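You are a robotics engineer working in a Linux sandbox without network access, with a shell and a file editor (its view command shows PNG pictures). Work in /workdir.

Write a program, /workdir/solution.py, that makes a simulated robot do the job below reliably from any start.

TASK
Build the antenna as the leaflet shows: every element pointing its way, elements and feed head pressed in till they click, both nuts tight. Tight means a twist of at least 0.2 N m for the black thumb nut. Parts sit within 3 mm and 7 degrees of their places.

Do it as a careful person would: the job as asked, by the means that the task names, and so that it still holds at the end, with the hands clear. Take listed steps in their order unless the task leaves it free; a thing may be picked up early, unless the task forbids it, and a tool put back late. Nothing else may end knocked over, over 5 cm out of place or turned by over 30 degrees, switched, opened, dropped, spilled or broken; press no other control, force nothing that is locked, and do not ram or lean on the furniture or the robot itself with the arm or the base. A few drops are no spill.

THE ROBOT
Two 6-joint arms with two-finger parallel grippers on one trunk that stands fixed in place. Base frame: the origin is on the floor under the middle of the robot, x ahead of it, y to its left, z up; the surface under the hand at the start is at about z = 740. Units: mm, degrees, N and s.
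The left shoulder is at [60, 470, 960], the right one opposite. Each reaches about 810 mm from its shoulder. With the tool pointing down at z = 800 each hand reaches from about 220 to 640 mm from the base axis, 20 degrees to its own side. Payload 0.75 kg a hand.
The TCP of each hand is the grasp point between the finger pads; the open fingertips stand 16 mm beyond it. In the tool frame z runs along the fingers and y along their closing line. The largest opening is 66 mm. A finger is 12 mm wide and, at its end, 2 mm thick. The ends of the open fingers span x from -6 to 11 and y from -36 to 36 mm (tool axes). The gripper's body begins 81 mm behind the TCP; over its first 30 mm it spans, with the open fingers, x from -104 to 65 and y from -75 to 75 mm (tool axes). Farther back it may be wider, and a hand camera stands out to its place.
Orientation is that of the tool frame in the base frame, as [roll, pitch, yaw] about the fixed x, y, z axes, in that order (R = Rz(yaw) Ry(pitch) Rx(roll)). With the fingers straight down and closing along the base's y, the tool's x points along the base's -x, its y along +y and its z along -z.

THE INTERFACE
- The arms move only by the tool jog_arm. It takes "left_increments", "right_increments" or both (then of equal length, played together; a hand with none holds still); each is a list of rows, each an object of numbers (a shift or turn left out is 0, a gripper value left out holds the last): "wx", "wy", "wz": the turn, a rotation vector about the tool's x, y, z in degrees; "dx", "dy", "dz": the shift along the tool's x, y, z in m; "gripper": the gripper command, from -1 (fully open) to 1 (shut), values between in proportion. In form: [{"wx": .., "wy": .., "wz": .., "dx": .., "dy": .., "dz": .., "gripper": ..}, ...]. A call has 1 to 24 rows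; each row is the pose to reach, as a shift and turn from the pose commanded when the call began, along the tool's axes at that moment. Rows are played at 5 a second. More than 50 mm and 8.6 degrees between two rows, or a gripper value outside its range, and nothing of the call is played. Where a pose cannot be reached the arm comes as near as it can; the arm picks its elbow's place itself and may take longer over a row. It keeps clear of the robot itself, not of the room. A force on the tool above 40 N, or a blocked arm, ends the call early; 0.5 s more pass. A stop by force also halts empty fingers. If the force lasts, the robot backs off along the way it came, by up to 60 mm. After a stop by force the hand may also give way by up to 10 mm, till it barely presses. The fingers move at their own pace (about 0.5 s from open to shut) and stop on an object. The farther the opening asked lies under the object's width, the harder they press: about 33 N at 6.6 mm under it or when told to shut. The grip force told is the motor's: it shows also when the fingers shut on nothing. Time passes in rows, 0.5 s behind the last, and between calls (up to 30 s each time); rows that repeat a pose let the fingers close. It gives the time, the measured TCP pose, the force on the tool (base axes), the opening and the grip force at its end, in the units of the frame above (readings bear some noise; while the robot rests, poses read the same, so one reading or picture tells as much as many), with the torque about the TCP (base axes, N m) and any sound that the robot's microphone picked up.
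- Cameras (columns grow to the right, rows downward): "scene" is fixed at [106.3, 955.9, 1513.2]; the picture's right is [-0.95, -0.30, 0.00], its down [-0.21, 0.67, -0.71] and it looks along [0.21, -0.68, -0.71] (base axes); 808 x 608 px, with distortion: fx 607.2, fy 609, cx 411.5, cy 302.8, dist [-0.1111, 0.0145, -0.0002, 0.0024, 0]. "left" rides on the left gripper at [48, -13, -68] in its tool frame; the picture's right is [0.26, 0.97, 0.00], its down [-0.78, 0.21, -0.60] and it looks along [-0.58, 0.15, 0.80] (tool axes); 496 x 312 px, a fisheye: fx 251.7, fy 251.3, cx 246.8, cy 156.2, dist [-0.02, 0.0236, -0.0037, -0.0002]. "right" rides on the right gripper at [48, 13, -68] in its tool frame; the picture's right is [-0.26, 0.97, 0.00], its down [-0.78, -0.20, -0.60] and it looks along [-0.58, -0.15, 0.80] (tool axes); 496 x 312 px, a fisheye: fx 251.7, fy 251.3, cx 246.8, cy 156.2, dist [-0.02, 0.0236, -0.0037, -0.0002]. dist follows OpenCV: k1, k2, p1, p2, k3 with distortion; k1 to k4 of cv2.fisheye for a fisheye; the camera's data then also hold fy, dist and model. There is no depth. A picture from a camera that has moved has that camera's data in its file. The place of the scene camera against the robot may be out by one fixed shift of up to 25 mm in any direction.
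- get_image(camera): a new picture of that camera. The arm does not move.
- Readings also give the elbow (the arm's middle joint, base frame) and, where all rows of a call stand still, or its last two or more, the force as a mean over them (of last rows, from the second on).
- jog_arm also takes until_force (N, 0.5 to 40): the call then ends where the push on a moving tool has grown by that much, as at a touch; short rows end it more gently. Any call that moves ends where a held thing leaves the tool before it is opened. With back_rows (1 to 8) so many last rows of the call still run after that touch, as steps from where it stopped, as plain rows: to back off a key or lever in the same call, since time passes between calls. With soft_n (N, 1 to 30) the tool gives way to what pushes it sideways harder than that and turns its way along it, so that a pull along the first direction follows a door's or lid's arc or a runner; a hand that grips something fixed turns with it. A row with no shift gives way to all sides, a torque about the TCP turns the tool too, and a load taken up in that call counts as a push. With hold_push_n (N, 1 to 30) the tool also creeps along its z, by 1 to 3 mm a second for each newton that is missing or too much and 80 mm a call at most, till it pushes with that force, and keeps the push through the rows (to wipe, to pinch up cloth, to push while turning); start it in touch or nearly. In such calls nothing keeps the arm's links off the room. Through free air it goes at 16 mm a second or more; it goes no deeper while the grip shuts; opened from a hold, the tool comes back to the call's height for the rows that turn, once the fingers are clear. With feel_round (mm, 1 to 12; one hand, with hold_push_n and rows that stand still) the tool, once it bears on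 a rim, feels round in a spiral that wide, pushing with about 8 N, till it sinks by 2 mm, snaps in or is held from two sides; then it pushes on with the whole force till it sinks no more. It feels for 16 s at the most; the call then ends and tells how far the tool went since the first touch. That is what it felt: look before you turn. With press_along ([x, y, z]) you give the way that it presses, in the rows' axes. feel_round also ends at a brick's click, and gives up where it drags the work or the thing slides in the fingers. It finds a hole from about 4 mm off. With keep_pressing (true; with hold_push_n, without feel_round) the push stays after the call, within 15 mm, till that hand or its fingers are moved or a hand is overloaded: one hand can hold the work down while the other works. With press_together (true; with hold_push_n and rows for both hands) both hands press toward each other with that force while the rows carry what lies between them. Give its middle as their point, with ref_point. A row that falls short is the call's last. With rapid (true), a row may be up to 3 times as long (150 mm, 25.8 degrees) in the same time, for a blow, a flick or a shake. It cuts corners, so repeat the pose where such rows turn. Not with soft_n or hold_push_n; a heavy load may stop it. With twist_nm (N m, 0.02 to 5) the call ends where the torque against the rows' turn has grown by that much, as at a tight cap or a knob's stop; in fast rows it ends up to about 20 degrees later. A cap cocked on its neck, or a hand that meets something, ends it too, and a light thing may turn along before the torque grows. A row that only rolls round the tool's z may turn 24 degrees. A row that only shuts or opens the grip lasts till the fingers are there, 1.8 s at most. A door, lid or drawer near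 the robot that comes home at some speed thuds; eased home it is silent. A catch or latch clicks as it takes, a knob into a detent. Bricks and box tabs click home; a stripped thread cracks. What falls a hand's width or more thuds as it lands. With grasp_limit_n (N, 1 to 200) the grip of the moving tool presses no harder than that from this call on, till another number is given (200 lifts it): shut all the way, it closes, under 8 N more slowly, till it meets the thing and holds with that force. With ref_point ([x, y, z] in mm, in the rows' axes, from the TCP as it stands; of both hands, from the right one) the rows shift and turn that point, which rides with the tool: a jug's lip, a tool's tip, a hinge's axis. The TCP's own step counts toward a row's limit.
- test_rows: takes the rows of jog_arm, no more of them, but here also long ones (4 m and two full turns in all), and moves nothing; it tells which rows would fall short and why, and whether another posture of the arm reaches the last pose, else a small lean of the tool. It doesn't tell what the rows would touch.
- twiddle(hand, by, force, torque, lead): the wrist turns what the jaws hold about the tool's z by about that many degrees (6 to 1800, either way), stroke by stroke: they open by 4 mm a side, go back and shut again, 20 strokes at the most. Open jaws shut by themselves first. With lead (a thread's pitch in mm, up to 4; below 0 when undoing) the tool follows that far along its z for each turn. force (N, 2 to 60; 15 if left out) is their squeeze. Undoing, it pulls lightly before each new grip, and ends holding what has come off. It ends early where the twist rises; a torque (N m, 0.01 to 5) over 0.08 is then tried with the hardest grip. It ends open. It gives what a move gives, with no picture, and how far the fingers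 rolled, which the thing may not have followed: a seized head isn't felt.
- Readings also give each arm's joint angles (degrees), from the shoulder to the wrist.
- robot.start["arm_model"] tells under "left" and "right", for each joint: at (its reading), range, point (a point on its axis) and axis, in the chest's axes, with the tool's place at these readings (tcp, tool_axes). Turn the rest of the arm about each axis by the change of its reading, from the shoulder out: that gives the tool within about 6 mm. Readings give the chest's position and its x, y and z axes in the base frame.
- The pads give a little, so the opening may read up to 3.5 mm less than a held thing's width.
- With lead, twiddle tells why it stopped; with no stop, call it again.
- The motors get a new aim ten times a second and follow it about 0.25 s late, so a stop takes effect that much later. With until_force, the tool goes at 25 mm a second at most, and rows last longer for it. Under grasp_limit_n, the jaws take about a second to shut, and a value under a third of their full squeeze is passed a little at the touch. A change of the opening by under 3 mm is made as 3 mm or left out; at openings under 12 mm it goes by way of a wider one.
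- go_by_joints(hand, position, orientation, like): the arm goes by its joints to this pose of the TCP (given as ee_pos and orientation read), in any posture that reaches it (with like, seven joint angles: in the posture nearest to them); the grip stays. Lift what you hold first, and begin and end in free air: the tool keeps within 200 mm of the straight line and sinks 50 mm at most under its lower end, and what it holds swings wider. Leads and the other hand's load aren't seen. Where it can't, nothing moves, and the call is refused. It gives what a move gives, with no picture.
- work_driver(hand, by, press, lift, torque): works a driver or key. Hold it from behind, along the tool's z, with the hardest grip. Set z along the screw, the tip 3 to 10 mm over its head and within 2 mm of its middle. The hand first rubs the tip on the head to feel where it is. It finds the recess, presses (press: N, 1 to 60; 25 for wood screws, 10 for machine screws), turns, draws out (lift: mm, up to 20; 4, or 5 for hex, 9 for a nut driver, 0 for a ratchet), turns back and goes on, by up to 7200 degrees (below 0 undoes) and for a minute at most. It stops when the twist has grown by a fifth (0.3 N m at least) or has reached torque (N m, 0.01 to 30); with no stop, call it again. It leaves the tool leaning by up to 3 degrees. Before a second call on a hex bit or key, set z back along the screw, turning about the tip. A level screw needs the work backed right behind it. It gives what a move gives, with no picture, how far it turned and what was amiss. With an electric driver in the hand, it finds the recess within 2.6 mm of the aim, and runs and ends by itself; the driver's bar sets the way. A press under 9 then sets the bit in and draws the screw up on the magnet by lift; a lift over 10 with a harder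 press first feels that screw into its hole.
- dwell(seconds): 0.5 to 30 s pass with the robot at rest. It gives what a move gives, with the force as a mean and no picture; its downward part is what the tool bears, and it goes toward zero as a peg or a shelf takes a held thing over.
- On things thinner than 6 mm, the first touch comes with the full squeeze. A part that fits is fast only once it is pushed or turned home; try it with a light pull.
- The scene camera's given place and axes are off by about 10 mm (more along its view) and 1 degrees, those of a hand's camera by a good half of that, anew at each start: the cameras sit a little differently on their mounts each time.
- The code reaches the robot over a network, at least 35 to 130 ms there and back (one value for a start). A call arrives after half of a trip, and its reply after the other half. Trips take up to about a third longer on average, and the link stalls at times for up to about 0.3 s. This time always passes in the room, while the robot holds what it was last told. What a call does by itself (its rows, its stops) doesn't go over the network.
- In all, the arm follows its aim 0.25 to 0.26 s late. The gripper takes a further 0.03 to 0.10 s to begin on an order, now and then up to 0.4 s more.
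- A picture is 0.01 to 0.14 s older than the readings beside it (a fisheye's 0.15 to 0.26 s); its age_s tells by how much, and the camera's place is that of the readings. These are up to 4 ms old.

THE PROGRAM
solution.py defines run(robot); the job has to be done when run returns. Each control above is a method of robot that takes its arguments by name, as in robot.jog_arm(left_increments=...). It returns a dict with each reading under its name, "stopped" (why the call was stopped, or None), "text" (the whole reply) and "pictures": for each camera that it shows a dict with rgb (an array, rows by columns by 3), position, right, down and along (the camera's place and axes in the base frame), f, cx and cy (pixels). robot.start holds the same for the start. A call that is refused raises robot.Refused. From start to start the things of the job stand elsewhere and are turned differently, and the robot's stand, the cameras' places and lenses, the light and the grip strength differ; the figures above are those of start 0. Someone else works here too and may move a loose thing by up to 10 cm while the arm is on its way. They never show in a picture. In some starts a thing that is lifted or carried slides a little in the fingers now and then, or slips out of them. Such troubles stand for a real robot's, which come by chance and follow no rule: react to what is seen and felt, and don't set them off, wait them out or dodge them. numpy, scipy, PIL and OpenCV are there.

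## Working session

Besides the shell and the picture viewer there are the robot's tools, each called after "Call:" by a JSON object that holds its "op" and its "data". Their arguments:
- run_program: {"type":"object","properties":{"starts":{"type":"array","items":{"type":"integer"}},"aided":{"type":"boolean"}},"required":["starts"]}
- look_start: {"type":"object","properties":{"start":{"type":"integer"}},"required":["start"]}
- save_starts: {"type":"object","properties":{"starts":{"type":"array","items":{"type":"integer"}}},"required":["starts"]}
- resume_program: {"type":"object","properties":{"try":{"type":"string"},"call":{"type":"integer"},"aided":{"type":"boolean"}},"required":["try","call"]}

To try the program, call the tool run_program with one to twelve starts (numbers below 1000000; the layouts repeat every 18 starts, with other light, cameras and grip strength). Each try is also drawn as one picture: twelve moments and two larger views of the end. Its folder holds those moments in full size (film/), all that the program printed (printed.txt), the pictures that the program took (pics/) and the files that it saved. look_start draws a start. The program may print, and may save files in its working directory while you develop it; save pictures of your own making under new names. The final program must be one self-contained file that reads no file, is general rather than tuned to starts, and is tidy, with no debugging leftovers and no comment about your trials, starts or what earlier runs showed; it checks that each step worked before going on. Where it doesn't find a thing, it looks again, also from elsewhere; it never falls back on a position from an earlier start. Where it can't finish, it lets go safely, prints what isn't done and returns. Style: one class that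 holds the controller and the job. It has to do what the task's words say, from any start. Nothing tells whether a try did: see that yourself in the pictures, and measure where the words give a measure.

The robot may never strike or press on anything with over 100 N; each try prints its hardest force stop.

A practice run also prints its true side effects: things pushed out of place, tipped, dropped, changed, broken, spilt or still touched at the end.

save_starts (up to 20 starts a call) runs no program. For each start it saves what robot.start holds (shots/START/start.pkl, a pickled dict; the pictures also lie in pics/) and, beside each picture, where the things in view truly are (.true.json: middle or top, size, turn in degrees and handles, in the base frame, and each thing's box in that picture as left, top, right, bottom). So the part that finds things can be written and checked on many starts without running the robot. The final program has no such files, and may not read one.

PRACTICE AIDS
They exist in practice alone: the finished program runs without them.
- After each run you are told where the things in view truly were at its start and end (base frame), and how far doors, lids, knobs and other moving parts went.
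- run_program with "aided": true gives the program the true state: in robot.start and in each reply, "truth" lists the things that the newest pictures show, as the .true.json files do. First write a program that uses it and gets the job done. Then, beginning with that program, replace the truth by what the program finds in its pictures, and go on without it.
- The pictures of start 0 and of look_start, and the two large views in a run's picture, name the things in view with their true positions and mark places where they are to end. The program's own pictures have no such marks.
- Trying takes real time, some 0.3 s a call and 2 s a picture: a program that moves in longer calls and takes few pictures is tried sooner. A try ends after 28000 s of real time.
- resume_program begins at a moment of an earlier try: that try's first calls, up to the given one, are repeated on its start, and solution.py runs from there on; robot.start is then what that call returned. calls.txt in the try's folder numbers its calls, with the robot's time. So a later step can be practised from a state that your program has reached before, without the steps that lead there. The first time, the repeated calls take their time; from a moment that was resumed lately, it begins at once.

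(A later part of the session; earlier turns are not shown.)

```bash
cd /workdir; cat src/h_ctl.py src/j_route.py
```

```text
class Antenna:
    """The controller and the job. A step that goes wrong raises RuntimeError, and the job takes it up again."""

    def __init__(self, robot):
        self.robot = robot
        self.arms = [Record(name=name, side=side, errors=USUAL_ERRORS, sightings=[], lead=np.zeros(6), masks={},
                            gain=None, load=None, parked=False) for name, side in (('left', 1), ('right', -1))]
        self.things, self.tried, self.snapped, self.dice = [], None, False, np.random.default_rng(0)
        self.add('robot', robot_base(), 'black', np.eye(4))
        self.boom = self.add('lower boom', lower_boom(), 'many')
        for colour in COLOURS:
            self.add_parts('element', colour, element(colour), 2)
        self.add_parts('spacer', 'brass', spacer('brass'))
        self.add_parts('spacer', 'white', spacer('white'))
        self.add_parts('upper boom', 'many', upper_boom())
        self.add_parts('nut', 'black', thumb_nut(), 2)
        self.add_parts('feed head', 'white', feed_head())
        self.steps = self.leaflet_steps()
        self.read(robot.start)
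        for arm in self.arms:
            picture = robot.start['pictures'][arm.name]
            arm.mount = inv(arm.tool @ TIP) @ frame(picture['position'], picture['along'], picture['right'])

    def add(self, kind, shape, paint, pose=None, loose=False, **more):
        self.things.append(Record(number=len(self.things), name=kind if paint == 'many' else f'{paint} {kind}', kind=kind,
                                  shape=shape, paint=paint, pose=pose, loose=loose, **more))
        return self.things[-1]

    def add_parts(self, kind, paint, shape, count=1):
        same, alike, resting = attitudes(kind, shape)
        for _ in range(count):
            self.add(kind, shape, paint, loose=True, same=same, alike=alike, resting=resting, grasps=make_grasps(kind, shape),
                     last_seen=None, vain_searches=0, plainness=0.)

    def other(self, arm):
        return self.arms[arm is self.arms[0]]

    def holder(self, thing):
        return next((arm for arm in self.arms if arm.load is thing), None)

    # ------------------------------------------------------------ moving

    def read(self, reply):
        self.reply = reply
        self.snapped |= bool(re.search('heard.*(snap|click)', reply['text']))
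        for arm in self.arms:
            arm.tool = move(*reply[arm.name + '_ee_pos'])
            arm.tool[:3, :3] = Rotation.from_euler('xyz', reply[arm.name + '_orientation'], degrees=True).as_matrix()
            arm.opening = reply[arm.name + '_gripper_width']
            self.take_readings(arm, solve_joints(arm.side, arm.tool))
        return reply

    @staticmethod
    def take_readings(arm, readings):
        arm.readings = readings
        arm.joints = readings + joint_errors(arm.side, readings, arm.errors)
        arm.pose = links(arm.side, arm.joints)[-1] @ TIP
        if arm.load:
            arm.load.pose = arm.pose @ inv(arm.grasp['pose'])

    def jog(self, arm, steps, opening=None, **options):
        """Plays steps (mm and degrees) from the commanded pose of the tool."""
        rows = [dict(zip(('dx', 'dy', 'dz', 'wx', 'wy', 'wz'), (step * [.001, .001, .001, 1, 1, 1]).tolist()))
                for step in np.asarray(steps, float)]
        if opening is not None:
            rows = [dict(row, gripper=float(np.clip(1 - 2 * opening / OPEN, -1, 1))) for row in rows]
        try:
            return self.read(self.robot.jog_arm(**{arm.name + '_increments': rows}, **options))
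        except self.robot.Refused as refusal:
            raise RuntimeError(f'a move of the {arm.name} arm was refused: {refusal}') from refusal

    def follow(self, arm, path, opening=None, extra=0., **until):
        """Leads the joints through true angles, one set a row, aiming each ahead by as much as friction holds it back.
        until: what is to end the move early. Tells whether that came about."""
        reached, lead, aims = arm.readings, np.clip(arm.lead, -FRICTION, FRICTION), [arm.readings + arm.lead]
        for target in path - joint_errors(arm.side, path, arm.errors):
            moving = abs(target - reached) > .02
            lead, reached = np.where(moving, np.sign(target - reached) * FRICTION, lead), np.where(moving, target, reached)
            aims.append(reached + lead * (1 + extra))
        poses = links(arm.side, aims - SAG)[-1]
        far, turned = gap(poses[:-1], poses[1:])
        counts = np.maximum(far / 44, turned / 7.8).astype(int) + 1
        aims = np.vstack([aims[0], *[np.linspace(a, b, n + 1)[1:] for a, b, n in zip(aims, aims[1:], counts)], aims[-1]])
        poses = links(arm.side, aims - SAG)[-1]
        for first in range(0, len(poses) - 1, 24):
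            last = min(first + 24, len(poses) - 1)
            stopped = self.jog(arm, to_step(inv(poses[first]) @ poses[first + 1:last + 1]), opening, **until)['stopped']
            far, turned = gap(arm.tool, poses[last])
            pressing = not stopped and norm(self.reply[arm.name + '_contact_force']) > 18
            if stopped or not until and (far > (40 if pressing else 55) or turned > 9):
                arm.lead = aims[last] - arm.readings if pressing else SAG
                if until:
                    return True
                raise RuntimeError(f'the {arm.name} arm was stopped: {stopped or "it fell short"}')
        arm.lead = lead
        return False

    def bear(self, arm, path, forces, **until):
        """Follows a path while the hand bears straight down on something with some forces, one a row."""
        path = path - np.outer(forces, give(arm.side, arm.joints))
        stopped = self.follow(arm, path, **until)
        arm.lead = arm.lead + (path[-1] - arm.joints) * (not stopped)
        return stopped

    def line(self, arm, goal, opening=None, pace=12.):
        """Moves the fingertips straight to a pose, easing in."""
        far, turned = gap(arm.pose, goal)
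        shares = np.linspace(0, 1, int(max(far / pace, turned / 4) + 2.5))[1:]
        path = solve_joints(arm.side, between(arm.pose, goal, np.sin(shares * np.pi / 2)) @ inv(TIP))
        if leeway(path).min() < -4:
            raise RuntimeError(f'the {arm.name} arm cannot reach that far')
        self.follow(arm, path, opening)

    def settle(self, arm, goal, tolerances, point=(0, 0, 0)):
        """Nudges the joints until a point that rides with the hand is where it is when the hand is at the goal.
        tolerances: along and about the room's axes. Joints that need not turn back for it do most of the work.
        Where the hand meets something, it gives up and takes back the nudges that went into pressing."""
        stuck, owed, best, idle = np.zeros(6), np.zeros(6), np.inf, 0
        for _ in range(14):
            poses = links(arm.side, arm.joints + np.r_[np.zeros((1, 6)), np.eye(6) / 10])[-1] @ TIP
            errors = np.c_[apply(poses, point) - apply(goal, point), to_step(poses @ inv(goal))[:, 3:]] / tolerances
            if abs(errors[0]).max() < 1:
                return True
            idle = idle + 1 if abs(norm(errors[0]) - best) < .15 * best else 0
            best = best if idle else norm(errors[0])
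            if idle > 2 or norm(self.reply[arm.name + '_contact_force']) > 20:
                break
            slopes, effort = (errors[1:] - errors[0]).T * 10, np.full(6, .5)
            for _ in range(2):
                change = -np.linalg.solve(slopes.T @ slopes + np.diag(effort), slopes.T @ errors[0])
                effort = np.where(change * arm.lead < 0, 40 * FRICTION, .5)
            change = np.where(abs(change) * norm(slopes, axis=0) > .25, .85 * change, 0)
            before, extra = arm.joints, np.where(change * arm.lead < 0, -CAUTION, .3 * (stuck * change > 0))
            self.follow(arm, (arm.joints + change)[None], extra=extra)
            stuck = np.where((arm.joints - before) * change < .25 * change ** 2, change, 0)
            owed = np.where((stuck != 0) | (change == 0), owed + stuck + extra * arm.lead, 0)
        arm.lead = arm.lead + owed
        self.follow(arm, arm.joints[None])
        return False

    def sweep(self, arm, stations, opening=None, pace=32.):
        """Moves by the joints through stations of true angles."""
        path = joint_path(arm.side, [arm.joints, *stations], pace)
        self.follow(arm, np.vstack([path[1:-1], path[-1] + (path[-2] - path[-1]) * np.array([[.45], [.15], [0]])]), opening)

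    def surroundings(self, arm, *apart, hands=True):
        """Points on all that an arm has to keep clear of."""
        other = self.other(arm)
        bodies = [(thing.shape, thing.pose) for thing in self.things
                  if thing.pose is not None and thing is not arm.load and thing not in apart]
        bodies += [(hand_shape(other.side, round(other.opening)), other.pose)] * hands
        return np.vstack([apply(pose, shape.cloud) for shape, pose in bodies])

    @staticmethod
    def room(arm, pose, points, opening=None):
        """How far a hand at a pose, and what it holds, keep from the points and from the bench."""
        bodies = [(hand_shape(arm.side, round(opening or arm.opening)), pose)]
        if arm.load:
            bodies.append((arm.load.shape, pose @ inv(arm.grasp['pose'])))
        return min(min(clearance(shape, place, points), headroom(shape, place)) for shape, place in bodies)

    def travel(self, arm, goal, opening=None):
        """Moves by the joints to a pose, round whatever is in the way."""
        def joints_at(pose):
            return np.clip(solve_joints(arm.side, pose @ inv(TIP)), LOWEST + 1, HIGHEST - 1)

        def trouble(index):
            poses = links(arm.side, joint_path(arm.side, [arm.joints, *ways[index]], 10))[-1] @ TIP
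            steps = np.arange(len(poses))
            needed = np.minimum(15, np.minimum(ends[0] - 2 + 2 * steps, ends[1] - 2 + 2 * steps[::-1]))
            margin = body_room(arm, poses, widest)
            cost = 2 * max(0, min(22, margin[0], margin[-1]) - margin.min())
            for step in np.argsort(poses[:, 2, 3]):
                room = self.room(arm, poses[step], points, widest)
                cost += max(0, needed[step] - room) ** 2 / 5
                if cost > 60 or room < min(3, needed[step]):
                    return np.inf
            return cost

        def exits(pose):
            poses = [move(z=height) @ pose for height in (0, 40, 100, 170)]
            return [joints_at(pose) for pose in poses + [pose @ move(z=-back) for back in (60, 130) if lean(pose) > 15]]

        points, widest, end = self.surroundings(arm), max(arm.opening, opening or 0), joints_at(goal)
        ends = [self.room(arm, pose, points, widest) for pose in (arm.pose, goal)]
        starts = [[first] for first in exits(arm.pose)]
        if arm.load:
            starts += [joints_at(move(x, y, (0, 100)) @ arm.pose) for x, y, _ in ring(80, 0, 8)]
        ways = [[end]]
        for first, last in itertools.product(starts, exits(goal)):
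            middle = links(arm.side, (first[-1] + last) / 2)[-1] @ TIP
            ways.append([*first, last, end])
            ways += [[*first, joints_at(placed(middle, (x, middle[1, 3], z))), last, end] for x, z in ((380, 950), (420, 1030))]
        lengths = np.array([norm(np.diff([arm.joints, *way], axis=0), axis=1).sum() / 25 for way in ways])
        index = cheapest(lengths, trouble)[1]
        if index is None:
            raise RuntimeError(f'the {arm.name} arm finds no free way')
        arm.parked = False
        self.sweep(arm, ways[index], opening)

    def park(self, arm):
        if not arm.parked:
            self.travel(arm, move(280, 540 * arm.side, 1000) @ DOWN)
            arm.parked = True

    def set_fingers(self, arm, opening):
        self.jog(arm, np.zeros((3, 6)), opening)

    # ------------------------------------------------------------ choosing how to hold a part

    def nearby(self, arm, thing, places):
        """The points of the surroundings that a hand can come near when it is at work on a part at some places."""
        points, places = self.surroundings(arm, thing, hands=False), places.reshape(-1, 4, 4)[:, :3, 3]
        reach = thing.shape.radius * 2 + 260
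        return points[((points > places.min(0) - reach) & (points < places.max(0) + reach)).all(1)]

    @staticmethod
    def posture_costs(arm, widths, poses):
        """What speaks against having the hand, opened for these widths, at these poses; the things around aside."""
        costs = lean(poses) / 20
        for width in np.unique(widths):
            some, opening = np.broadcast_to(widths == width, costs.shape), round(width + GAPE)
            costs[some] += brushing(headroom(hand_shape(arm.side, opening), poses[some]), .5, 3)
            for back, up, weight in ((0, 0, 1), (STANDOFF, 0, .3), (0, STANDOFF, .3)):
                some = some & np.isfinite(costs)
                costs[some] += weight * strain(arm, move(z=up) @ poses[some] @ move(z=-back), opening)
        return costs

    @staticmethod
    def misfit(arm, thing, grasp):
        """The cost of a part's being in the way of the hand that is to take it by a grasp."""
        return crowding(clearance(hand_shape(arm.side, round(grasp['width'] + 5)), grasp['pose'], thing.shape.cloud, 2), -.3, 1)

    @staticmethod
    def access(arm, grasp, pose, points):
        """The cost of the tightness of the open hand's way to a grasp of a part at a pose."""
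        hand, room = hand_shape(arm.side, round(grasp['width'] + GAPE)), 7.
        for back in (0, 10, 24, STANDOFF):
            room = clearance(hand, pose @ grasp['pose'] @ move(z=-back), points, room) if room > BRUSH else room
        return float(brushing(room, 1, 7))

    @staticmethod
    def roofing(thing, pose, points):
        """The cost of a part's lying under something, so that it cannot be raised straight up."""
        above = points[points[:, 2] > apply(pose, thing.shape.corners)[:, 2].max() + 5]
        return 3. * any(clearance(thing.shape, move(z=height) @ pose, above, 4) < 4 for height in range(15, 125, 18))

    def taking(self, arm, thing, grasps):
        """The costs of picking a part up by each grasp, and a closer check of one: added cost and the open hand's stance."""
        points, ways = self.nearby(arm, thing, thing.pose), stances(thing, grasps)
        costs = ways['cost'] + self.posture_costs(arm, ways['width'], thing.pose @ ways['pose'])
        costs += self.roofing(thing, thing.pose, points)

        @functools.lru_cache(None)
        def check(index):
            cost, way = cheapest(costs[index], lambda k: self.misfit(arm, thing, ways[index, k])
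                                 + self.access(arm, ways[index, k], thing.pose, points))
            return cost - costs[index].min(), ways[index, way]
        return costs.min(1), check

    def reach_cost(self, thing):
        """The cost of the easiest way to pick a part up."""
        takes = [self.taking(arm, thing, thing.grasps) for arm in self.arms]
        return min(cheapest(costs, lambda index: check(index)[0])[0] for costs, check in takes)

    @staticmethod
    def shoves(thing):
        """Ways to shove a part over the bench: a cost, its poses from a little before the start on, and where it is pushed.
        An element is swung round its block."""
        start, end = thing.pose, thing.shape.corners[:, 0].max()
        if thing.kind == 'element':
            for angle in (-135, -105, -75, -45, 45, 75, 105, 135):
                angles = np.linspace(-np.sign(angle) * np.degrees(17 / (end - 12)), angle, 8)
                poses = placed(turn('z', angles) @ start, start[:3, 3])
                yield abs(angle) / 20, poses, apply(poses, (end - 12, 0, 0))
        elif thing.kind != 'upper boom':
            for course, length in itertools.product(ring(1, 0, 16), (40, 80, 120)):
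                poses = move(*np.outer(course, np.linspace(-16, length, 8))) @ start
                yield length / 10, poses, poses[:, :3, 3] - (end + 4.5) * course

    def best_shove(self, thing):
        """The shove that best eases picking a part up, if there is any: the pose that the part gets,
        and the track of what pushes it, from above and back up."""
        start, points = thing.pose, self.nearby(self.arms[0], thing, thing.pose)
        least, best = self.reach_cost(thing) - 10, None
        for cost, poses, contacts in list(self.shoves(thing)):
            if self.vacant(poses[-1, :3, 3], ()) and all(clearance(thing.shape, pose, points, 0) > -2 for pose in poses[1:]):
                thing.pose = poses[-1]
                cost += self.reach_cost(thing)
                if cost < least:
                    x, y, _ = contacts[[0, 0, *range(8), 7]].T
                    track = move(x, y, TABLE + 4.5 + np.r_[50, 25, [0] * 8, 50])
                    least, best = cost, Record(thing=thing, pose=thing.pose, track=track, points=points)
        thing.pose = start
        return best

    def sweeping(self, arm, stick, grasp, shove):
        """The cost of leading the end of a held element along the track of a shove, and the hand's poses for that."""
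        course, slope, roll = (axis.ravel() for axis in np.meshgrid(range(0, 360, 20), (25, 40, 55, 70), range(0, 360, 30)))
        ways = turn('z', course) @ turn('y', slope) @ turn('x', roll) @ move(-stick.shape.corners[:, 0].max())
        paths, hand = shove.track @ ways[:, None] @ grasp['pose'], hand_shape(arm.side, round(grasp['width']))

        def trouble(index):
            return crowding(min(min(clearance(hand, pose, shove.points), headroom(hand, pose),
                                    clearance(stick.shape, move(z=8) @ pose @ inv(grasp['pose']), shove.points))
                                for pose in paths[index]), 3, 12)
        cost, index = cheapest(strain(arm, paths).max(1) + (70 - slope) / 15, trouble, 40)
        return cost, None if index is None else paths[index]

    def setting(self, arm, thing, grasps, goals, usable):
        """The costs of setting a part at one of the goals by each grasp, and a closer check of one: added cost and goal."""
        points, costs = self.nearby(arm, thing, goals), np.full((len(grasps), len(goals)), np.inf)
        costs[usable] = self.posture_costs(arm, grasps['width'][usable, None], goals @ grasps['pose'][usable, None])
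        heights = apply(goals, thing.shape.middle)[:, 2]
        costs += .6 * (heights - heights.min())

        @functools.lru_cache(None)
        def check(index):
            cost, goal = cheapest(costs[index], lambda k: self.access(arm, grasps[index], goals[k], points), 30)
            return cost - costs[index].min(), goal
        return costs.min(1), check

    def meeting(self, giver, thing, held, wanted, points):
        """The cost of passing a part from one grasp to another, and the part's best pose for that."""
        holds = [(giver, held), (self.other(giver), wanted)]
        hands = [hand_shape(arm.side, round(grasp['width'] + GAPE)) for arm, grasp in holds]
        giving = apply(held['pose'], hands[0].cloud)
        room = min(clearance(hands[1], wanted['pose'] @ move(z=-back), giving, 10) for back in (0, 20))
        cost = crowding(room, 3, 10) + self.misfit(holds[1][0], thing, wanted)
        if cost == np.inf:
            return cost, None
        poses, costs = meeting_poses(*[grasp['pose'] for _, grasp in holds[::giver.side]])
        for arm, grasp in holds:
            costs += strain(arm, poses @ grasp['pose']) + strain(arm, poses @ grasp['pose'] @ move(z=-STANDOFF)) / 2

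        def trouble(index):
            bodies = [(thing.shape, poses[index])] + [(hand, poses[index] @ grasp['pose']) for hand, (_, grasp) in zip(hands, holds)]
            return crowding(min(min(clearance(*body, points, 22), headroom(*body)) for body in bodies), 18, 22)
        extra, index = cheapest(costs, trouble, 40)
        return cost + extra, None if index is None else poses[index]

    def route(self, thing, goals, mounting=True):
        """The cheapest way of a part to one of the goals: its cost, its holds (arm, grasp) in turn,
        the open hand's stance for the first of them, and that goal."""
        holder, best = self.holder(thing), Record(cost=HOPELESS, holds=None)
        grasps = np.append(thing.grasps, holder.grasp) if holder else thing.grasps
        last = np.arange(len(grasps)) == len(grasps) - 1
        takes = {arm.name: (np.where(last & (arm is holder), 0, np.inf), lambda index: (0., None)) if holder
                 else self.taking(arm, thing, grasps) for arm in self.arms}
        usable = np.isfinite(np.minimum(takes['left'][0], takes['right'][0])) | (grasps['passing'] & bool(holder))
        usable = grasps['firm'] if mounting else usable
        sets = {arm.name: self.setting(arm, thing, grasps, goals, usable) for arm in self.arms}
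        points = self.surroundings(self.arms[0], thing, hands=False)
        points = points[points[:, 2] > TABLE + 30]
        for hops, first in itertools.product(range(4 if mounting else 2 if holder else 1), self.arms):
            arms = ([first, self.other(first)] * 2)[:hops + 1]
            costs = [takes[first.name][0]] + [np.where(last & bool(holder), np.inf, grasps['cost'] + 7)] * hops
            costs[-1] = costs[-1] + sets[arms[-1].name][0]
            costs[1:-1] = [np.where(grasps['passing'], cost, np.inf) for cost in costs[1:-1]]
            layers = [np.argsort(cost)[:min(500, np.isfinite(cost).sum())] for cost in costs]
            if not min(map(len, layers)):
                continue
            edges = [passing_costs(grasps['pose'][a], grasps['pose'][b]) for a, b in zip(layers, layers[1:])]

            def check_node(layer, node):
                index = layers[layer][node]
                return ((takes[first.name][1](index)[0] if layer == 0 else 0)
                        + (sets[arms[-1].name][1](index)[0] if layer == hops else 0))

            def check_edge(layer, a, b):
                return self.meeting(arms[layer], thing, grasps[layers[layer][a]], grasps[layers[layer + 1][b]], points)[0]

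            cost, chain = cheapest_chain([cost[layer] for cost, layer in zip(costs, layers)], edges, check_node, check_edge, best.cost)
            if chain:
                best = Record(cost=cost, holds=[(arm, grasps[layer[node]].copy()) for arm, layer, node in zip(arms, layers, chain)],
                              stance=takes[first.name][1](layers[0][chain[0]])[1],
                              goal=goals[sets[arms[-1].name][1](layers[-1][chain[-1]])[1]])
        return best
```

```bash
cd /workdir; cat src/g_plan.py; grep -n "feed" runs/057_start206/notes.txt | cut -c1-200 | head -70
```

```text
# ---------------------------------------------------------------- planning: room, grasps and routes from hand to hand

SHUT = 0.
STANDOFF, HOVER = 40., 4.5
HOPELESS = 70.                              # the cost from which a way is not worth trying
BRUSH = -2.5                                # the room with which a hand may brush past a thing, for want of a better way
GAPE = 9.                                   # by how much the fingers open beyond what they are to take


@functools.lru_cache(maxsize=None)
def hand_shape(side, width):
    """Fingers, rail, the housings on either side of it, and wrist; all but the fingers with a little room to spare."""
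    body = [box((-20, 18), (-78, 78), (-120, -88)), box((15, 64), (-14 - 13 * side, 14 - 13 * side), (-113, -86)),
            np.vstack([box((-115, -20), (-25, 25), (-160, -106)), box((-44, -20), (-25, 25), (-99,))]),
            box((-45, 35), (-36, 36), (-260, -120))]
    fingers = [finger_solid(k, width, FINGER) for k in (1, -1)]
    return make_shape([(corners, 'black') for corners in fingers + body], spacing=6.)


def clearance(shape, pose, points, limit=16.):
    """How far a shape at a pose keeps from the points, up to a limit."""
    local = (points - pose[:3, 3]) @ pose[:3, :3]
    local = local[((local > shape.bounds[:, 0].min(0) - limit) & (local < shape.bounds[:, 1].max(0) + limit)).all(1)]
    for planes, (low, high) in zip(shape.planes, shape.bounds):
        near = local[((local > low - limit) & (local < high + limit)).all(1)]
        limit = min(limit, (near @ planes[:, :3].T + planes[:, 3]).max(1).min(initial=limit))
        if limit < BRUSH:
            break
    return max(limit, -4.)


def headroom(shape, poses):
    """How far a shape keeps above the bench top."""
    return (poses[..., 2, :3] @ shape.corners.T).min(-1) + poses[..., 2, 3] - TABLE


def crowding(room, least, enough):
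    """The cost of having so little room."""
    return np.where(room < least, np.inf, 6 * np.clip((enough - room) / (enough - least), 0, 1) ** 2)


def brushing(room, least, enough):
    """The same where less room than the least will do as a last resort, as the soft arm gives way."""
    return crowding(np.maximum(room, least), least, enough) + 3 * crowding(room, BRUSH, least) + 8 * (room < least)


def body_room(arm, poses, width):
    """How far a hand at these poses keeps, by its readings, from the zones round base and shoulder that the robot will not enter."""
    finger = np.array([(0, 2, 0), (-10, 9, -21), (8, 9, -21), (-15, 17, -42), (13, 17, -42), (-28, 26, -66), (22, 28, -66)])
    finger = finger + [0, width / 2, 0]
    points = np.vstack([finger, finger * [1, -1, 1], box((-30, 22), (-70, 70), (-90, -130)),
                        box((-108, -70, 62), (0,), (-90,)), (-108, 0, -160)])
    room, near = np.full(poses.shape[:-2], 99.), (poses[..., 0, 3] < 380) & (poses[..., 2, 3] < 1000)
    as_read = grip_pose(arm.side, solve_joints(arm.side, poses[near] @ inv(TIP)), -arm.errors)
    x, y, z = np.moveaxis(apply(as_read, points), -1, 0)
    room[near] = np.minimum(np.maximum(x - 176, z - 835), np.maximum(np.hypot(x - 60, y - 470 * arm.side) - 104, z - 916)).min(-1)
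    return room


def strain(arm, poses, width=OPEN):
    """The cost of having the fingertips at these poses, for the nearness of the joints' limits and of the robot itself."""
    return crowding(leeway(solve_joints(arm.side, poses @ inv(TIP))), 2, 18) + brushing(body_room(arm, poses, width), 4, 22)


def lean(poses):
    return angle_between(poses[..., :3, 2], (0, 0, -1))


def pinches(frames, width, pitches, depths, cost, firm=False, passing=False):
    """Grasps that close along the y of one of the frames. depths: how far the tips pass its origin, and what that costs.
    A firm grasp will do to mount the part, a passing one to hold it between two others."""
    rows = [(pose @ turn('y', pitch) @ turn('z', flip) @ move(z=depth), width, cost + extra + min(abs(pitch), 60) / 30,
             firm and abs(pitch) <= 45, passing and pitch % 30 == 0 and not extra)
            for pose, pitch, flip, (depth, extra) in itertools.product(frames, pitches, (0, 180), depths.items())]
    return np.array(rows, [('pose', float, (4, 4)), ('width', float), ('cost', float), ('firm', bool), ('passing', bool)])


def make_grasps(kind, shape):
    all_round, slanted = range(-180, 180, 15), range(-45, 46, 15)
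    if kind == 'element':
        end = shape.corners[:, 0].max()
        sets = [pinches([DOWN], 18, all_round, {3: 0, 0: 1, -2: 3}, 0, firm=True),
                pinches([move(z=-6) @ turn('x', 90) @ DOWN], 28, all_round, {3: 0}, 5),
                pinches([turn('z', 90) @ DOWN], 18, [pitch for pitch in all_round if 30 <= pitch % 90 <= 60], {-5: 0}, 6)]
        for along, pitch in itertools.product((21, 31, 42, 54, 70, 90, 115, end - 6), slanted):
            if along < end - 4:
                corner, frames = 4.9 * abs(np.sin(np.radians(pitch))), move(along) @ turn('x', np.arange(0, 360, 15)) @ DOWN
                depths = {(past - corner) / np.cos(np.radians(pitch)): cost for past, cost in ((8, 0), (5, .3), (3.8, 1), (2.7, 2.5))}
                sets.append(pinches(frames, 8, [pitch], depths, 1 + abs(along - 42) / 20, passing=along <= 70))
    elif kind == 'feed head':
        sides = turn('z', np.array([0, 90])) @ DOWN
        sets = [pinches(sides, 22, all_round, {4: 0, 0: 1, -3: 2}, 0, firm=True, passing=True),
                pinches(move(z=-20) @ sides, 8, all_round, {3: 0}, 2, passing=True)]
    elif kind == 'upper boom':
        sets = [pinches([move(0, -174 - off, -10) @ turn('y', roll) @ turn('z', 90) @ DOWN], 20, slanted, {6: 0, 3: 1},
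                        (off / 16) ** 2, firm=roll == 0 and abs(off) < 30, passing=abs(off) < 30)
                for off in (0, -12, 12, -26, 26, -42, 42) for roll in (0, 90, 180, 270)]
    else:
        sides = move(z=1.5 * (kind == 'nut')) @ turn('z', np.arange(0, 180, 15)) @ DOWN
        ends = [sides] + [turn('x', 180) @ sides] * (kind == 'spacer')
        width = 2 * shape.corners[:, 0].max()
        sets = [pinches(np.concatenate(ends), width, slanted, {4: 0, 1: 1, -2: 3}, 0, firm=True, passing=True),
                pinches(sides, width, (-120, -105, -90, -75, -60, 60, 75, 90, 105, 120, 150, 180, -150), {4: 0, 1: 1}, 1)]
    return np.concatenate(sets)


def stances(thing, grasps):
    """For each grasp, the ways in which the open hand may stand: square to the part, or askew, so that the pads turn it.
    A rod turns far, a block only a little, and neither while the peg stands in a hole."""
    yaws = {'element': (0, -20, 20, -40, 40, -60, 60), 'feed head': (0, -20, 20)}.get(thing.kind, (0,))
    yaw, pitch = np.array([(yaw, 0) for yaw in yaws] + [(0, 10)] * (thing.kind == 'upper boom')).T
    ways, square = np.repeat(grasps[:, None], len(yaw), 1), thing.pose @ grasps['pose'][:, None]
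    ways['pose'] = inv(thing.pose) @ placed(turn('y', pitch) @ turn('z', yaw) @ square, square[..., :3, 3])
    ways['width'] = np.minimum(ways['width'] + abs(yaw) * (ways['width'] < 10) / 3 + (abs(yaw) + pitch) / 4, OPEN - GAPE)
    ways['cost'] += 7 * (abs(yaw) + pitch > 0) + abs(yaw) / 8
    ways['cost'][abs(yaw) > np.where(grasps['width'][:, None] < 10, 60, 20) * (thing.pose[2, 2] < .9)] = np.inf
    return ways


def attitudes(kind, shape):
    """The turns of a part that leave it the same, that leave it looking nearly the same, and in which it lies at rest."""
    quarters, spins, plain = np.arange(0, 360, 90), turn('z', np.arange(0, 360, 15)), np.eye(4)[None]
    if kind == 'element':
        rolls = turn('x', quarters)
        return plain, rolls, turn('y', np.degrees(4.3 / shape.corners[:, 0].max())) @ rolls[1:]
    if kind == 'upper boom':
        rolls = move(z=-10) @ turn('y', quarters) @ move(z=10)
        return plain, rolls, rolls
    if kind == 'feed head':
        faces = np.concatenate([turn('x', quarters), turn('y', quarters[1::2])])
        return turn('z', quarters), faces, faces[1:]
    ends = turn('x', quarters[::2])
    if kind == 'nut':
        return spins, ends, ends
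    return np.concatenate([spins, spins @ ends[1]]), plain, np.concatenate([ends, turn('x', 90) @ spins[::2]])


def cheapest(costs, extra, patience=400):
    """The least sum of a cost and of extra(its index), which is worked out only where it matters; and that index."""
    best = np.inf, None
    for index in np.argsort(costs)[:patience]:
        if not costs[index] < best[0] - .3:
            break
        best = min(best, (costs[index] + extra(index), index), key=lambda pair: pair[0])
    return best


def cheapest_chain(nodes, edges, check_node, check_edge, bound, patience=1500):
    """The cheapest way through layers of nodes with matrices of edges between them. The checks give further costs."""
    checked, best = set(), (bound, None)
    for _ in range(patience):
        totals, back = nodes[0], []
        for edge, node in zip(edges, nodes[1:]):
            sums = totals[:, None] + edge
            back.append(sums.argmin(0))
            totals = sums[back[-1], np.arange(len(node))] + node
        chain = [totals.argmin()]
        total = totals[chain[0]]
        if not total < best[0] - 1:
            break
        for pointers in back[::-1]:
            chain.insert(0, pointers[chain[0]])
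        for item in [*enumerate(chain), *zip(itertools.count(), chain, chain[1:])]:
            if item not in checked and total < best[0]:
                checked.add(item)
                costs, check = (nodes, check_node) if len(item) == 2 else (edges, check_edge)
                extra = check(*item)
                costs[item[0]][item[1:]] += extra
                total += extra
        if total < best[0]:
            best = total, chain
    return best


def meeting_poses(left, right):
    """Poses of a part at which two hands with these grasps might meet in front of the robot, and their costs."""
    x, y, z, yaw, pitch, roll = (axis.ravel() for axis in np.meshgrid(
        (350, 410), (0, 70), TABLE + np.array([150, 190]), (0, -30, 30), (0, 30), (0, -25, 25)))
    down = unit(left[:3, 2] + right[:3, 2])
    across = frame((left[:3, 3] + right[:3, 3]) / 2, down, np.cross(left[:3, 2], right[:3, 2]))
    poses = move(x, y, z) @ turn('z', yaw) @ turn('y', -pitch) @ turn('x', roll) @ turn('x', 180) @ inv(across)
    return poses, (x - 350) / 200 + (z - TABLE - 150) / 40 + (abs(yaw) + pitch + abs(roll)) / 100


def passing_costs(held, wanted):
    """A first estimate of the costs of passing a part from each of some grasps to each of others."""
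    angle = angle_between(held[:, None, :3, 2], wanted[:, :3, 2])
    apart = norm(held[:, None, :3, 3] - wanted[:, :3, 3], axis=-1)
    crossed = abs(held[:, :3, 1] @ wanted[:, :3, 1].T) < .3
    return np.where((angle > 65) & (angle < 150) & ((apart > 14) | crossed), abs(angle - 100) / 30, np.inf)
375: #1450 route white feed head19 16.7 l w8 p[-0.0, -3.0, -20.0] z[-0.0, -1.0, -0.0] y[-1.0, 0.0, 0.0] r w22 p[0.0, 2.0, -3.5] z[0.0, 0.5, -0.87] y[1.0, 0.0, 0.0] 
377: #1453 route white feed head19 14.8 l w22 p[0.0, 2.0, 3.5] z[0.0, 0.5, 0.87] y[-1.0, 0.0, 0.0] r w22 p[2.0, 0.0, -3.5] z[0.5, 0.0, -0.87] y[0.0, -1.0, 0.0] 
379: #1457 route white feed head19 17.0 l w8 p[-0.0, -3.0, -20.0] z[-0.0, -1.0, -0.0] y[-1.0, 0.0, 0.0] r w22 p[0.0, 2.0, -3.5] z[0.0, 0.5, -0.87] y[1.0, 0.0, 0.0] 
382: #1464 route white feed head19 19.2 l w8 p[0.0, 2.9, -19.2] z[0.0, 0.97, 0.26] y[-1.0, 0.0, 0.0] r w22 p[2.0, 0.0, -3.5] z[0.5, 0.0, -0.87] y[0.0, -1.0, 0.0] 
391:!! the left hand missed the white feed head
392: #1478 route white feed head19 24.4 l w8 p[0.0, 2.6, -18.5] z[0.0, 0.87, 0.5] y[1.0, -0.0, 0.0] r w22 p[0.0, 2.0, -3.5] z[0.0, 0.5, -0.87] y[-1.0, 0.0, 0.0] 
402:!! the left hand missed the white feed head
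403: #1493 route white feed head19 21.4 l w8 p[0.0, 3.0, -20.0] z[0.0, 1.0, -0.0] y[1.0, -0.0, 0.0] r w22 p[-0.0, -2.0, -3.5] z[-0.0, -0.5, -0.87] y[-1.0, 0.0, 0.0] 
407: #1503 route white feed head19 10.9 l w8 p[0.0, 3.2, -20.8] z[0.0, 1.0, -0.0] y[1.0, -0.0, 0.0] r w22 p[-2.0, 0.0, -3.5] z[-0.5, 0.0, -0.87] y[0.0, -1.0, -0.0] 
410: #1514 route white feed head19 2.0 r w22 p[-2.2, -0.0, -3.4] z[-0.5, -0.0, -0.87] y[0.0, -1.0, -0.0] 
420:!! the white feed head did not snap in
421: #1541 route white feed head19 5.0 r w22 p[-2.0, 0.0, -3.5] z[-0.5, 0.0, -0.87] y[0.0, 1.0, 0.0] 
429: #1554 route white feed head19 1.9 r w22 p[-1.9, 0.0, -3.2] z[-0.5, 0.0, -0.87] y[0.0, 1.0, 0.0] 
430:!! the white feed head slipped out of the right hand
431:  search white feed head19 ...
432:  search white feed head19 [476.6, 120.4, 761.8, -150.1, -0.9, -123.5]
433: #1561 route white feed head19 38.9 l w8 p[-2.9, 0.0, -19.2] z[-0.97, 0.0, 0.26] y[0.0, 1.0, 0.0] r w22 p[-0.0, -2.0, -3.5] z[-0.0, -0.5, -0.87] y[-1.0, 0.0, 0.0] ASKEW
435: #1566 route white feed head19 70.0 
436:  relocate white feed head19 [476.2, 118.6, 766.1, 4.2, -5.5, 31.4]
438:!! the white feed head cannot be brought to its place
439:  search white feed head19 ...
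440:  search white feed head19 [474.2, 170.8, 765.4, 180.0, -0.0, -122.4]
441: #1611 route white feed head19 44.2 l w8 p[-0.0, -0.8, -17.1] z[-0.0, -0.26, 0.97] y[1.0, -0.0, -0.0] r w22 p[2.0, 0.0, -3.5] z[0.5, 0.0, -0.87] y[0.0, 1.0, 0.0] ASKEW
443: #1616 route white feed head19 70.0 
444:  relocate white feed head19 [475.9, 170.4, 765.7, 90.0, -0.0, -0.3]
446:!! the white feed head cannot be brought to its place
447:  search white feed head19 ...
448:  search white feed head19 [478.3, 166.6, 771.1, -143.5, -9.7, -5.4]
449: #1661 route white feed head19 36.3 l w8 p[2.6, 0.0, -18.5] z[0.87, 0.0, 0.5] y[-0.0, -1.0, 0.0] r w22 p[2.0, 0.0, -3.5] z[0.5, 0.0, -0.87] y[0.0, 1.0, 0.0] ASKEW
452: #1669 route white feed head19 70.0 
453:  relocate white feed head19 [479.5, 168.0, 770.3, 87.9, -3.3, -174.1]
455:!! the white feed head cannot be brought to its place
456:  search white feed head19 ...
457:  search white feed head19 [477.6, 168.9, 773.0, 90.0, -0.0, -178.6]
458: #1714 route white feed head19 70.0 
459:  relocate white feed head19 [477.6, 168.9, 773.0, 90.0, -0.0, -178.6]
461:!! the white feed head cannot be brought to its place
462:  search white feed head19 ...
463:  search white feed head19 [477.5, 169.6, 771.2, 90.0, 0.0, -175.9]
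464: #1759 route white feed head19 70.0 
465:  relocate white feed head19 [477.5, 169.6, 771.2, 90.0, 0.0, -175.9]
467:!! the white feed head cannot be brought to its place
468:  search white feed head19 ...
469:  search white feed head19 [481.0, 172.2, 761.9, -147.4, -10.6, -4.0]
470: #1804 route white feed head19 47.7 l w22 p[-2.1, 0.0, -2.1] z[0.71, 0.0, 0.71] y[-0.0, -1.0, 0.0] r w22 p[0.0, 0.0, 0.0] z[0.0, 0.5, -0.87] y[-1.0, 0.0, 0.0] 
471:  search white feed head19 ...
472:  search white feed head19 [483.1, 144.4, 750.5, 90.0, -0.0, 117.1]
474: #1812 route white feed head19 62.6 l w22 p[0.0, 1.5, -2.6] z[-0.0, -0.5, 0.87] y[1.0, -0.0, -0.0] r w22 p[2.0, 0.0, -3.5] z[0.5, 0.0, -0.87] y[0.0, -1.0, 0.0] ASKEW
476: #1815 route white feed head19 44.3 l w8 p[-0.0, -2.1, -17.9] z[-0.0, -0.71, 0.71] y[1.0, -0.0, -0.0] r w22 p[-0.0, -2.0, -3.5] z[-0.0, -0.5, -0.87] y[-1.0, 0.0, 0.0] ASKEW
482:!! the left hand missed the white feed head
483: #1829 route white feed head19 41.5 l w22 p[0.0, 1.5, -2.6] z[-0.0, -0.5, 0.87] y[1.0, -0.0, -0.0] r w22 p[2.0, 0.0, -3.5] z[0.5, 0.0, -0.87] y[0.0, -1.0, 0.0] 
484:  search white feed head19 ...
485:  search white feed head19 [478.7, 124.9, 753.6, 91.8, 11.5, 176.3]
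487: #1841 route white feed head19 70.0 
488:  relocate white feed head19 [478.7, 124.9, 753.6, 91.8, 11.5, 176.3]
490:!! the white feed head cannot be brought to its place
491:!! Not done: white feed head
```

```bash
cd /workdir; sed -n 405,437p runs/057_start206/notes.txt | cut -c1-220; ls runs/057_start206/; ls dev/*.py | tr '\n' ' '; cat dev/devrun.py
```

```text
  v166 confirm True [0.3, -0.9, 0.2, 4.8, -1.1, -1.3] head 0.1 flat 0.58/143 free 0.67 last 0.65/86
  #1502 grip left 7.0 moved [1.4, -0.4, 0.0, 0.1, 0.3, -0.1]
 #1503 route white feed head19 10.9 l w8 p[0.0, 3.2, -20.8] z[0.0, 1.0, -0.0] y[1.0, -0.0, 0.0] r w22 p[-2.0, 0.0, -3.5] z[-0.5, 0.0, -0.87] y[0.0, -1.0, -0.0] 
  v167 load other [-0.3, 0.5, -0.2, -2.8, -0.1, -0.1] sc 0.48/73 
  #1510 grip right 21.1 moved [-1.0, 0.2, 0.2, -0.1, -0.1, -0.0]
 #1514 route white feed head19 2.0 r w22 p[-2.2, -0.0, -3.4] z[-0.5, -0.0, -0.87] y[0.0, -1.0, -0.0] 
  v168 load own [-0.0, -0.2, -0.1, -0.6, -0.0, -0.2] sc 0.57/89 
   site [0.2, -1.7, -0.3, -0.0, -0.0, -0.0] sc 0.86/29
  v169 load own [0.2, 0.2, 0.1, 0.4, -0.3, 0.2] sc 0.58/89 
   site [0.2, 0.1, -0.0, 0.0, 0.0, 0.0] sc 0.65/26
   #1526 jog_arm hold_p=12 feel_r=3 the right went: [-1.8, -4.7, -8.2] | stopped in row 5 (right hand): sank
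   feel [0.3, 0.4, 19.9, -0.3, 0.2, -90.2] -> [0.1, -2.5, 6.6, 1.8, 1.5, -90.1] False 21.1
   press held calls 2 [-0.1 -0.3 -0.8] no [5,4,13][13,10,24]
   #1538 jog_arm until_=38 stopped in row 3 (right hand): the force on the tool passed its limit at 40 N (the readings are from after the stop)
   press thumb calls 4 [-0.4  1.1  3.8] no [-5,-4,12][1,1,19][12,9,32][-2,-1,-2]
!! the white feed head did not snap in
 #1541 route white feed head19 5.0 r w22 p[-2.0, 0.0, -3.5] z[-0.5, 0.0, -0.87] y[0.0, 1.0, 0.0] 
  v170 confirm True [1.0, 0.5, -0.1, -0.0, -0.0, 0.4] head 96.1 flat 0.92/48 free 0.92 last 0.92/48
  v171 confirm True [0.9, -1.2, 4.1, 0.0, 0.0, 0.2] head 100.2 flat 0.87/118 free 0.89 last 0.86/70
  #1551 grip right 21.1 moved [0.2, 0.4, 0.1, -0.0, -0.0, 0.4]
  v171 unplug tilt [0. 0.]
!! the right arm was stopped: it fell short
   #1554 jog_arm stopped in row 6 (right hand): the held thing left the tool
!! the right arm was stopped: stopped in row 6 (right hand): the held thing left the tool; the commanded pose is now the measured one
 #1554 route white feed head19 1.9 r w22 p[-1.9, 0.0, -3.2] z[-0.5, 0.0, -0.87] y[0.0, 1.0, 0.0] 
!! the white feed head slipped out of the right hand
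  search white feed head19 ...
  search white feed head19 [476.6, 120.4, 761.8, -150.1, -0.9, -123.5]
 #1561 route white feed head19 38.9 l w8 p[-2.9, 0.0, -19.2] z[-0.97, 0.0, 0.26] y[0.0, 1.0, 0.0] r w22 p[-0.0, -2.0, -3.5] z[-0.0, -0.5, -0.87] y[-1.0, 0.0, 0.0] ASKEW
  v174 confirm False [1.8, -2.8, -3.3, -40.2, 167.6, -49.9] head 0.6 flat 0.38/47 free 0.49 last 0.49/48
 #1566 route white feed head19 70.0 
  relocate white feed head19 [476.2, 118.6, 766.1, 4.2, -5.5, 31.4]
  relocated False [476.2, 118.6, 766.1, 4.2, -5.5, 31.4]
calls.txt
ck
film
film.png
log.pkl
notes.txt
pics
printed.txt
solution.py
views
dev/bf.py dev/build.py dev/c1.py dev/c2.py dev/collect.py dev/dbg.py dev/devrun.py dev/dry.py dev/dry2.py dev/e1.py dev/e2.py dev/e3.py dev/ed.py dev/ex10.py dev/ex11.py dev/ex12.py dev/ex13.py dev/ex14.py dev/ex8.py dev/ex9.py dev/exa.py dev/exb.py dev/f1.py dev/f2.py dev/f3.py dev/fh.py dev/fo.py dev/g1.py dev/hv.py dev/hv2.py dev/j1.py dev/j2.py dev/j3.py dev/k1.py dev/k2.py dev/k3.py dev/kdry.py dev/kid.py dev/kin.py dev/ld.py dev/ld2.py dev/lg.py dev/main.py dev/mont.py dev/ms.py dev/mv.py dev/n1.py dev/n2.py dev/n3.py dev/n4.py dev/n5.py dev/n6.py dev/n7.py dev/n8.py dev/n9.py dev/nf.py dev/o2.py dev/off.py dev/ortho.py dev/oth.py dev/p1.py dev/plat.py dev/presses.py dev/q1.py dev/r1.py dev/r2.py dev/rc.py dev/redo.py dev/redo2.py dev/rig.py dev/rp.py dev/s1.py dev/s2.py dev/s3.py dev/s49.py dev/sl.py dev/sp.py dev/sp2.py dev/sp3.py dev/sp4.py dev/sub.py dev/sur.py dev/sv.py dev/t1.py dev/t2.py dev/t3.py dev/t4.py dev/t5.py dev/t6.py dev/t7.py dev/t8.py dev/t9.py dev/tl.py dev/vis0.py dev/vv.py dev/w1.py dev/w2.py dev/w3.py dev/why.py dev/x.py dev/zm.py import sys,os,time,traceback; sys.path.insert(0,'/workdir/dev')
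from dbg import *
import main
T0=time.time(); LIMIT=11000
def say(*a):
    with open('notes.txt','a') as f: print(*a,file=f)
class Proxy:
    def __init__(s,robot,n=0): s.robot=robot; s.n=n; s.start=robot.start; s.Refused=robot.Refused; s.pics=0
    def __getattr__(s,name):
        f=getattr(s.robot,name)
        def g(**k):
            s.n+=1; r=f(**k)
            if time.time()-T0>LIMIT: raise TimeoutError('dev limit')
            if name=='get_image': s.pics+=1
            else:
                rows=k.get('left_increments') or k.get('right_increments')
                with open('log.pkl','ab') as fh: pickle.dump((s.n,name,sys._getframe(2).f_code.co_name if name=='jog_arm' else '',{a:(len(b),b[-1]) if 'incr' in a else b for a,b in k.items()},{a:b for a,b in r.items() if a.startswith(('left_','right_')) or a in('t','stopped')}),fh)
                txt=[l for l in r['text'].split('\n') if l.strip() and not l.startswith(('left_','right_','chest','t:','left joints','right joints','stops so far'))]
                if k.get('until_force')==.5 and r['stopped'] and 'heard' not in r['text']: pass
                elif txt and name!='dwell' or 'hold_push_n' in k and 'twist_nm' not in k or 'heard' in r['text']: say(f'   #{s.n}',name,*[f'{a[:6]}={b}' for a,b in k.items() if 'incr' not in a and a not in('hand','press_along')],' | '.join(txt).replace('; the commanded pose is now the measured one','').replace('tool went since the first touch','went').replace('it sank and bears again, or is held from two sides','sank')[:400])
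            return r
        return g
def P6(P): return None if P is None else np.r_[P[:3,3],Rotation.from_matrix(P[:3,:3]).as_euler('xyz',degrees=True)].round(1).tolist()
def nm(t): return f'{t.paint} {t.kind}{t.number}'
class Dev(Antenna):
    def look(s,arm):
        v=super().look(arm); os.makedirs('views',exist_ok=True); s.nv=getattr(s,'nv',0)+1; v.n=s.nv
        d=dict(vars(v),image=v.image.astype('u1'),mask=None,things=[(t.number,t.pose) for t in s.things],arms=[(a.pose,a.opening) for a in s.arms],mount=arm.mount,call=s.robot.n)
        pickle.dump(d,open(f'views/{s.nv}.pkl','wb')); return v
    def save(s,tag):
        s.read(s.robot.dwell(seconds=.5)); os.makedirs('ck',exist_ok=True)
        st={k:v for k,v in vars(s).items() if k not in('robot','reply')}
        masks=[a.masks for a in s.arms]
        for a in s.arms: a.masks={}
        keep=[(t,t.grasps) for t in s.things if hasattr(t,'grasps')]
        for t,_ in keep: t.grasps=None
        pickle.dump(st,open(f'ck/{s.robot.n}.pkl','wb'))
        for t,g in keep: t.grasps=g
        for a,m in zip(s.arms,masks): a.masks=m
        say(f'== ck {s.robot.n} {tag} t={s.reply["t"]:.0f} real={time.time()-T0:.0f} cpu={time.process_time():.0f} view={getattr(s,"nv",0)}')
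def restore(c,path):
    st=pickle.load(open(path,'rb')); vars(c).update(st); G={}; refresh(c)
    for t in c.things:
        if hasattr(t,'grasps'):
            if (t.kind,t.paint) not in G: G[t.kind,t.paint]=make_grasps(t.kind,t.shape)
            t.grasps=G[t.kind,t.paint]; t.same,t.alike,t.resting=attitudes(t.kind,t.shape)
    for t in c.things: vars(t).setdefault('vain_searches',0); vars(t).setdefault('plainness',0.)
    if not hasattr(c.steps[0],'begun'): c.steps=c.leaflet_steps()
    c.snapped=False
    if not hasattr(c,'dice'): c.dice=np.random.default_rng(0)
    return c
def begin(robot,cls=Dev):
    if robot.start['t']>1:
        path=open('/workdir/dev/resume.txt').read().strip(); c=restore(cls.__new__(cls),path)
        c.robot=Proxy(robot,int(os.path.basename(path)[:-4])); c.read(robot.start); return c,True
    return cls(Proxy(robot)),False
def gs(g):
    P=g['pose']; return 'w%.0f p%s z%s y%s'%(g['width'],P[:3,3].round(1).tolist(),P[:3,2].round(2).tolist(),P[:3,1].round(1).tolist())
def st(P): return to_step(P).round(1).tolist()
def wrapm(name,report):
    f=getattr(Antenna,name)
    def g(s,*a,**k):
        pre=report(s,None,*a,**k); r=f(s,*a,**k); report(s,(r,pre),*a,**k); return r
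    setattr(Dev,name,g)
LAST={}
_fit=main.fit
def fit2(*a,**k):
    r=_fit(*a,**k); LAST.setdefault('fits',[]).append(r); del LAST['fits'][:-60]; return r
main.fit=fit2
def r_route(s,o,t,*a,**k):
    if o and not getattr(s,'quiet',0): say(f' #{s.robot.n} route',nm(t),'%.1f'%o[0].cost,*[a.name[0]+' '+gs(g) for a,g in o[0].holds or []],'ASKEW' if o[0].holds and o[0].stance is not None and o[0].stance['width']>o[0].holds[0][1]['width'] else '')
def r_confirm(s,o,t,v):
    if not o: LAST['fits']=[]; return t.pose
    F=LAST['fits']; say(f'  v{s.nv} confirm',o[0],st(inv(o[1])@t.pose),'head %.1f'%headroom(t.shape,t.pose),'flat %.2f/%d free %.2f last %.2f/%d'%(F[-3].score,F[-3].count,F[-2].score,F[-1].score,F[-1].count))
def r_load(s,o,a,v):
    if not o:
        r=s.fit_load(a,[v],a.load.pose[None]); say(f'  v{s.nv} load','own' if v.side==a.side else 'other',st(inv(a.load.pose)@r.pose),'sc %.2f/%d'%(r.score,r.count),'ex'*a.examined)
def r_examine(s,o,a):
    if not o: LAST['fits']=[]; return a.grasp['pose'].copy()
    F=LAST['fits']; say(f'  v{s.nv} examine',st(o[1]@inv(a.grasp['pose'])),'firm',a.grasp['firm'],'merits',[round(merit(f)) for f in F[1:7]],'best %.2f/%d'%(lambda b:(b.score,b.count))(max(F,key=merit)),len(F))
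def r_site(s,o,v,step):
    if o: b=LAST['fits'][-1]; LAST['site']=o[0]; say('   site',st(inv(step.base.pose@step.place)@o[0]),'sc %.2f/%d'%(b.score,b.count))
def r_press(s,o,a,*x,**k):
    r=st(inv(LAST['site'])@a.load.pose) if a.load and 'site' in LAST else None
    if not o: return r
    say('   feel',o[1],'->',r,s.snapped,a.opening)
def r_press2(s,o,a,forces):
    if not o: return a.pose,s.robot.n
    say('   press','held' if a.load else 'thumb','calls',s.robot.n-o[1][1]-1,(a.pose[:3,3]-o[1][0][:3,3]).round(1),'SNAP' if s.snapped else 'no',LAST.pop('F',''))
def r_bear(s,o,a,p,f,**k):
    if o and 'until_force' in k: LAST['F']=LAST.get('F','')+str(np.round(s.reply[a.name+'_contact_force']).astype(int).tolist()).replace(' ','')

def r_inspect(s,o,t,goal,v):
    if o: b=LAST['fits'][-1]; say(f'  v{s.nv} inspect',st(inv(goal)@b.pose),'sc %.2f/%d'%(b.score,b.count))
def quiet(name):
    f=getattr(Antenna,name)
    def g(s,*a,**k):
        s.quiet=getattr(s,'quiet',0)+1
        try: return f(s,*a,**k)
        finally: s.quiet-=1
    setattr(Dev,name,g)
quiet('foresee')
main.print=lambda *a: say('!!',*a)
def r_settle(s,o,a,goal,tol,point=(0,0,0)):
    if not o: LAST['trace']=[(a.pose,a.joints)]; return s.robot.n
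    T=LAST.pop('trace')
    if not o[0] or s.robot.n-o[1]>8:
        say('   settle',o[0],s.robot.n-o[1],(apply(a.pose,point)-apply(goal,point)).round(1),st(a.pose@inv(goal))[3:])
        say('     trace',a.joints.round(),*[(apply(P,point)-apply(goal,point)).round(1).tolist() for P,J in T]); say('     tracej',*[(J-a.joints).round(2).tolist() for P,J in T])
def r_follow(s,o,a,*x,**k):
    if o and 'M' in LAST: LAST['M'].append(s.reply[a.name+'_moment'][2])
    if o and 'trace' in LAST: LAST['trace'].append((a.pose,a.joints))
def r_grip(s,o,a,t,g):
    if not o: return a.pose
    say(f'  #{s.robot.n} grip',a.name,a.opening,'moved',st(inv(o[1])@a.pose))
for n,r in dict(follow=r_follow,route=r_route,confirm=r_confirm,measure_load=r_load,site=r_site,settle=r_settle,grip=r_grip,feel_in=r_press,press=r_press2,bear=r_bear,inspect=r_inspect,examine=r_examine).items(): wrapm(n,r)
def refresh(c):
    for t in c.things:
        vars(t.shape).setdefault('dark',False); t.name=t.kind if t.paint=='many' else f'{t.paint} {t.kind}'
        if t.kind=='lower boom': t.shape=lower_boom()
        if t.kind=='element': t.shape=element(t.paint)
        if t.number==0: t.shape=robot_base()
        if t.kind=='feed head': t.shape=feed_head()
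        if t.kind=='nut': t.shape=thumb_nut()
        if t.kind=='stand': t.shape=stand()
        if t.kind=='base plate': t.shape=base_plate()
        if t.kind=='spacer': t.shape=spacer(t.paint)
        if t.kind=='upper boom': t.shape=upper_boom()

def r_wring(s,o,a,p,idle):
    if not o: LAST['M']=[]
    else: say('   wring',o[0],'idle',idle,LAST.pop('M'),a.opening)
def r_tighten(s,o,step):
    if o: say('   tight h %.1f'%s.offset(step.base.pose@step.place,step.thing)[1])
def r_stroke(s,o,seat):
    if o: say('   stroke',o[0][0].name,len(o[0][1]),lean(o[0][1][0]).round())
def r_carry(s,o,step):
    if o: s.save(f'step {s.steps.index(step)} {step.paint} {step.kind}')
def r_survey(s,o):
    if o: say(P6(s.boom.pose),[len(a.sightings) for a in s.arms],[t.kind for t in s.things[23:]],'missing',[nm(t) for t in s.missing()]); s.save('survey')
def r_reloc(s,o,t,p):
    if not o: say('  relocate',nm(t),P6(t.pose))
def r_search(s,o,t,*a):
    say('  search',nm(t),*([P6(t.pose)] if o else ['...']))
for n,r in dict(wring=r_wring,tighten=r_tighten,stroke=r_stroke,carry_out=r_carry,survey=r_survey,search=r_search).items(): wrapm(n,r)
quiet('relocate'); _rl=Dev.relocate
def _reloc(s,t,*p):
    say('  relocate',nm(t),P6(t.pose)); r=_rl(s,t,*p); say('  relocated',r,P6(t.pose)); return r
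Dev.relocate=_reloc
def _manage(action,*a):
    try: action(*a); return True
    except (RuntimeError,ValueError) as e:
        say('!!',e if isinstance(e,RuntimeError) else traceback.format_exc()); return False
Dev.manage=staticmethod(_manage)

def r_lift(s,o,a):
    if not o: return a.pose
    d=a.pose[:3,3]-o[1][:3,3]
    if norm(d[:2])>8 or d[2]>50: say('   lift',d.round())
wrapm('lift_out',r_lift)
def r_push(s,o,a,sw):
    say('  push_along',nm(sw.thing),nm(a.load) if a.load else '',P6(sw.pose),P6(sw.thing.pose))
wrapm('push_along',r_push)
def _unplug(s,a,v=None):
    LAST['fits']=[]; P=a.load.pose; t=np.degrees(np.cross(P[:3,2],(0,0,1)))[:2].round(1)
    try: Antenna.unplug(s,a,v)
    finally: say(f'  v{s.nv} unplug tilt',t,*['%.2f/%d'%(f.score,f.count) for f in LAST['fits']])
Dev.unplug=_unplug
```

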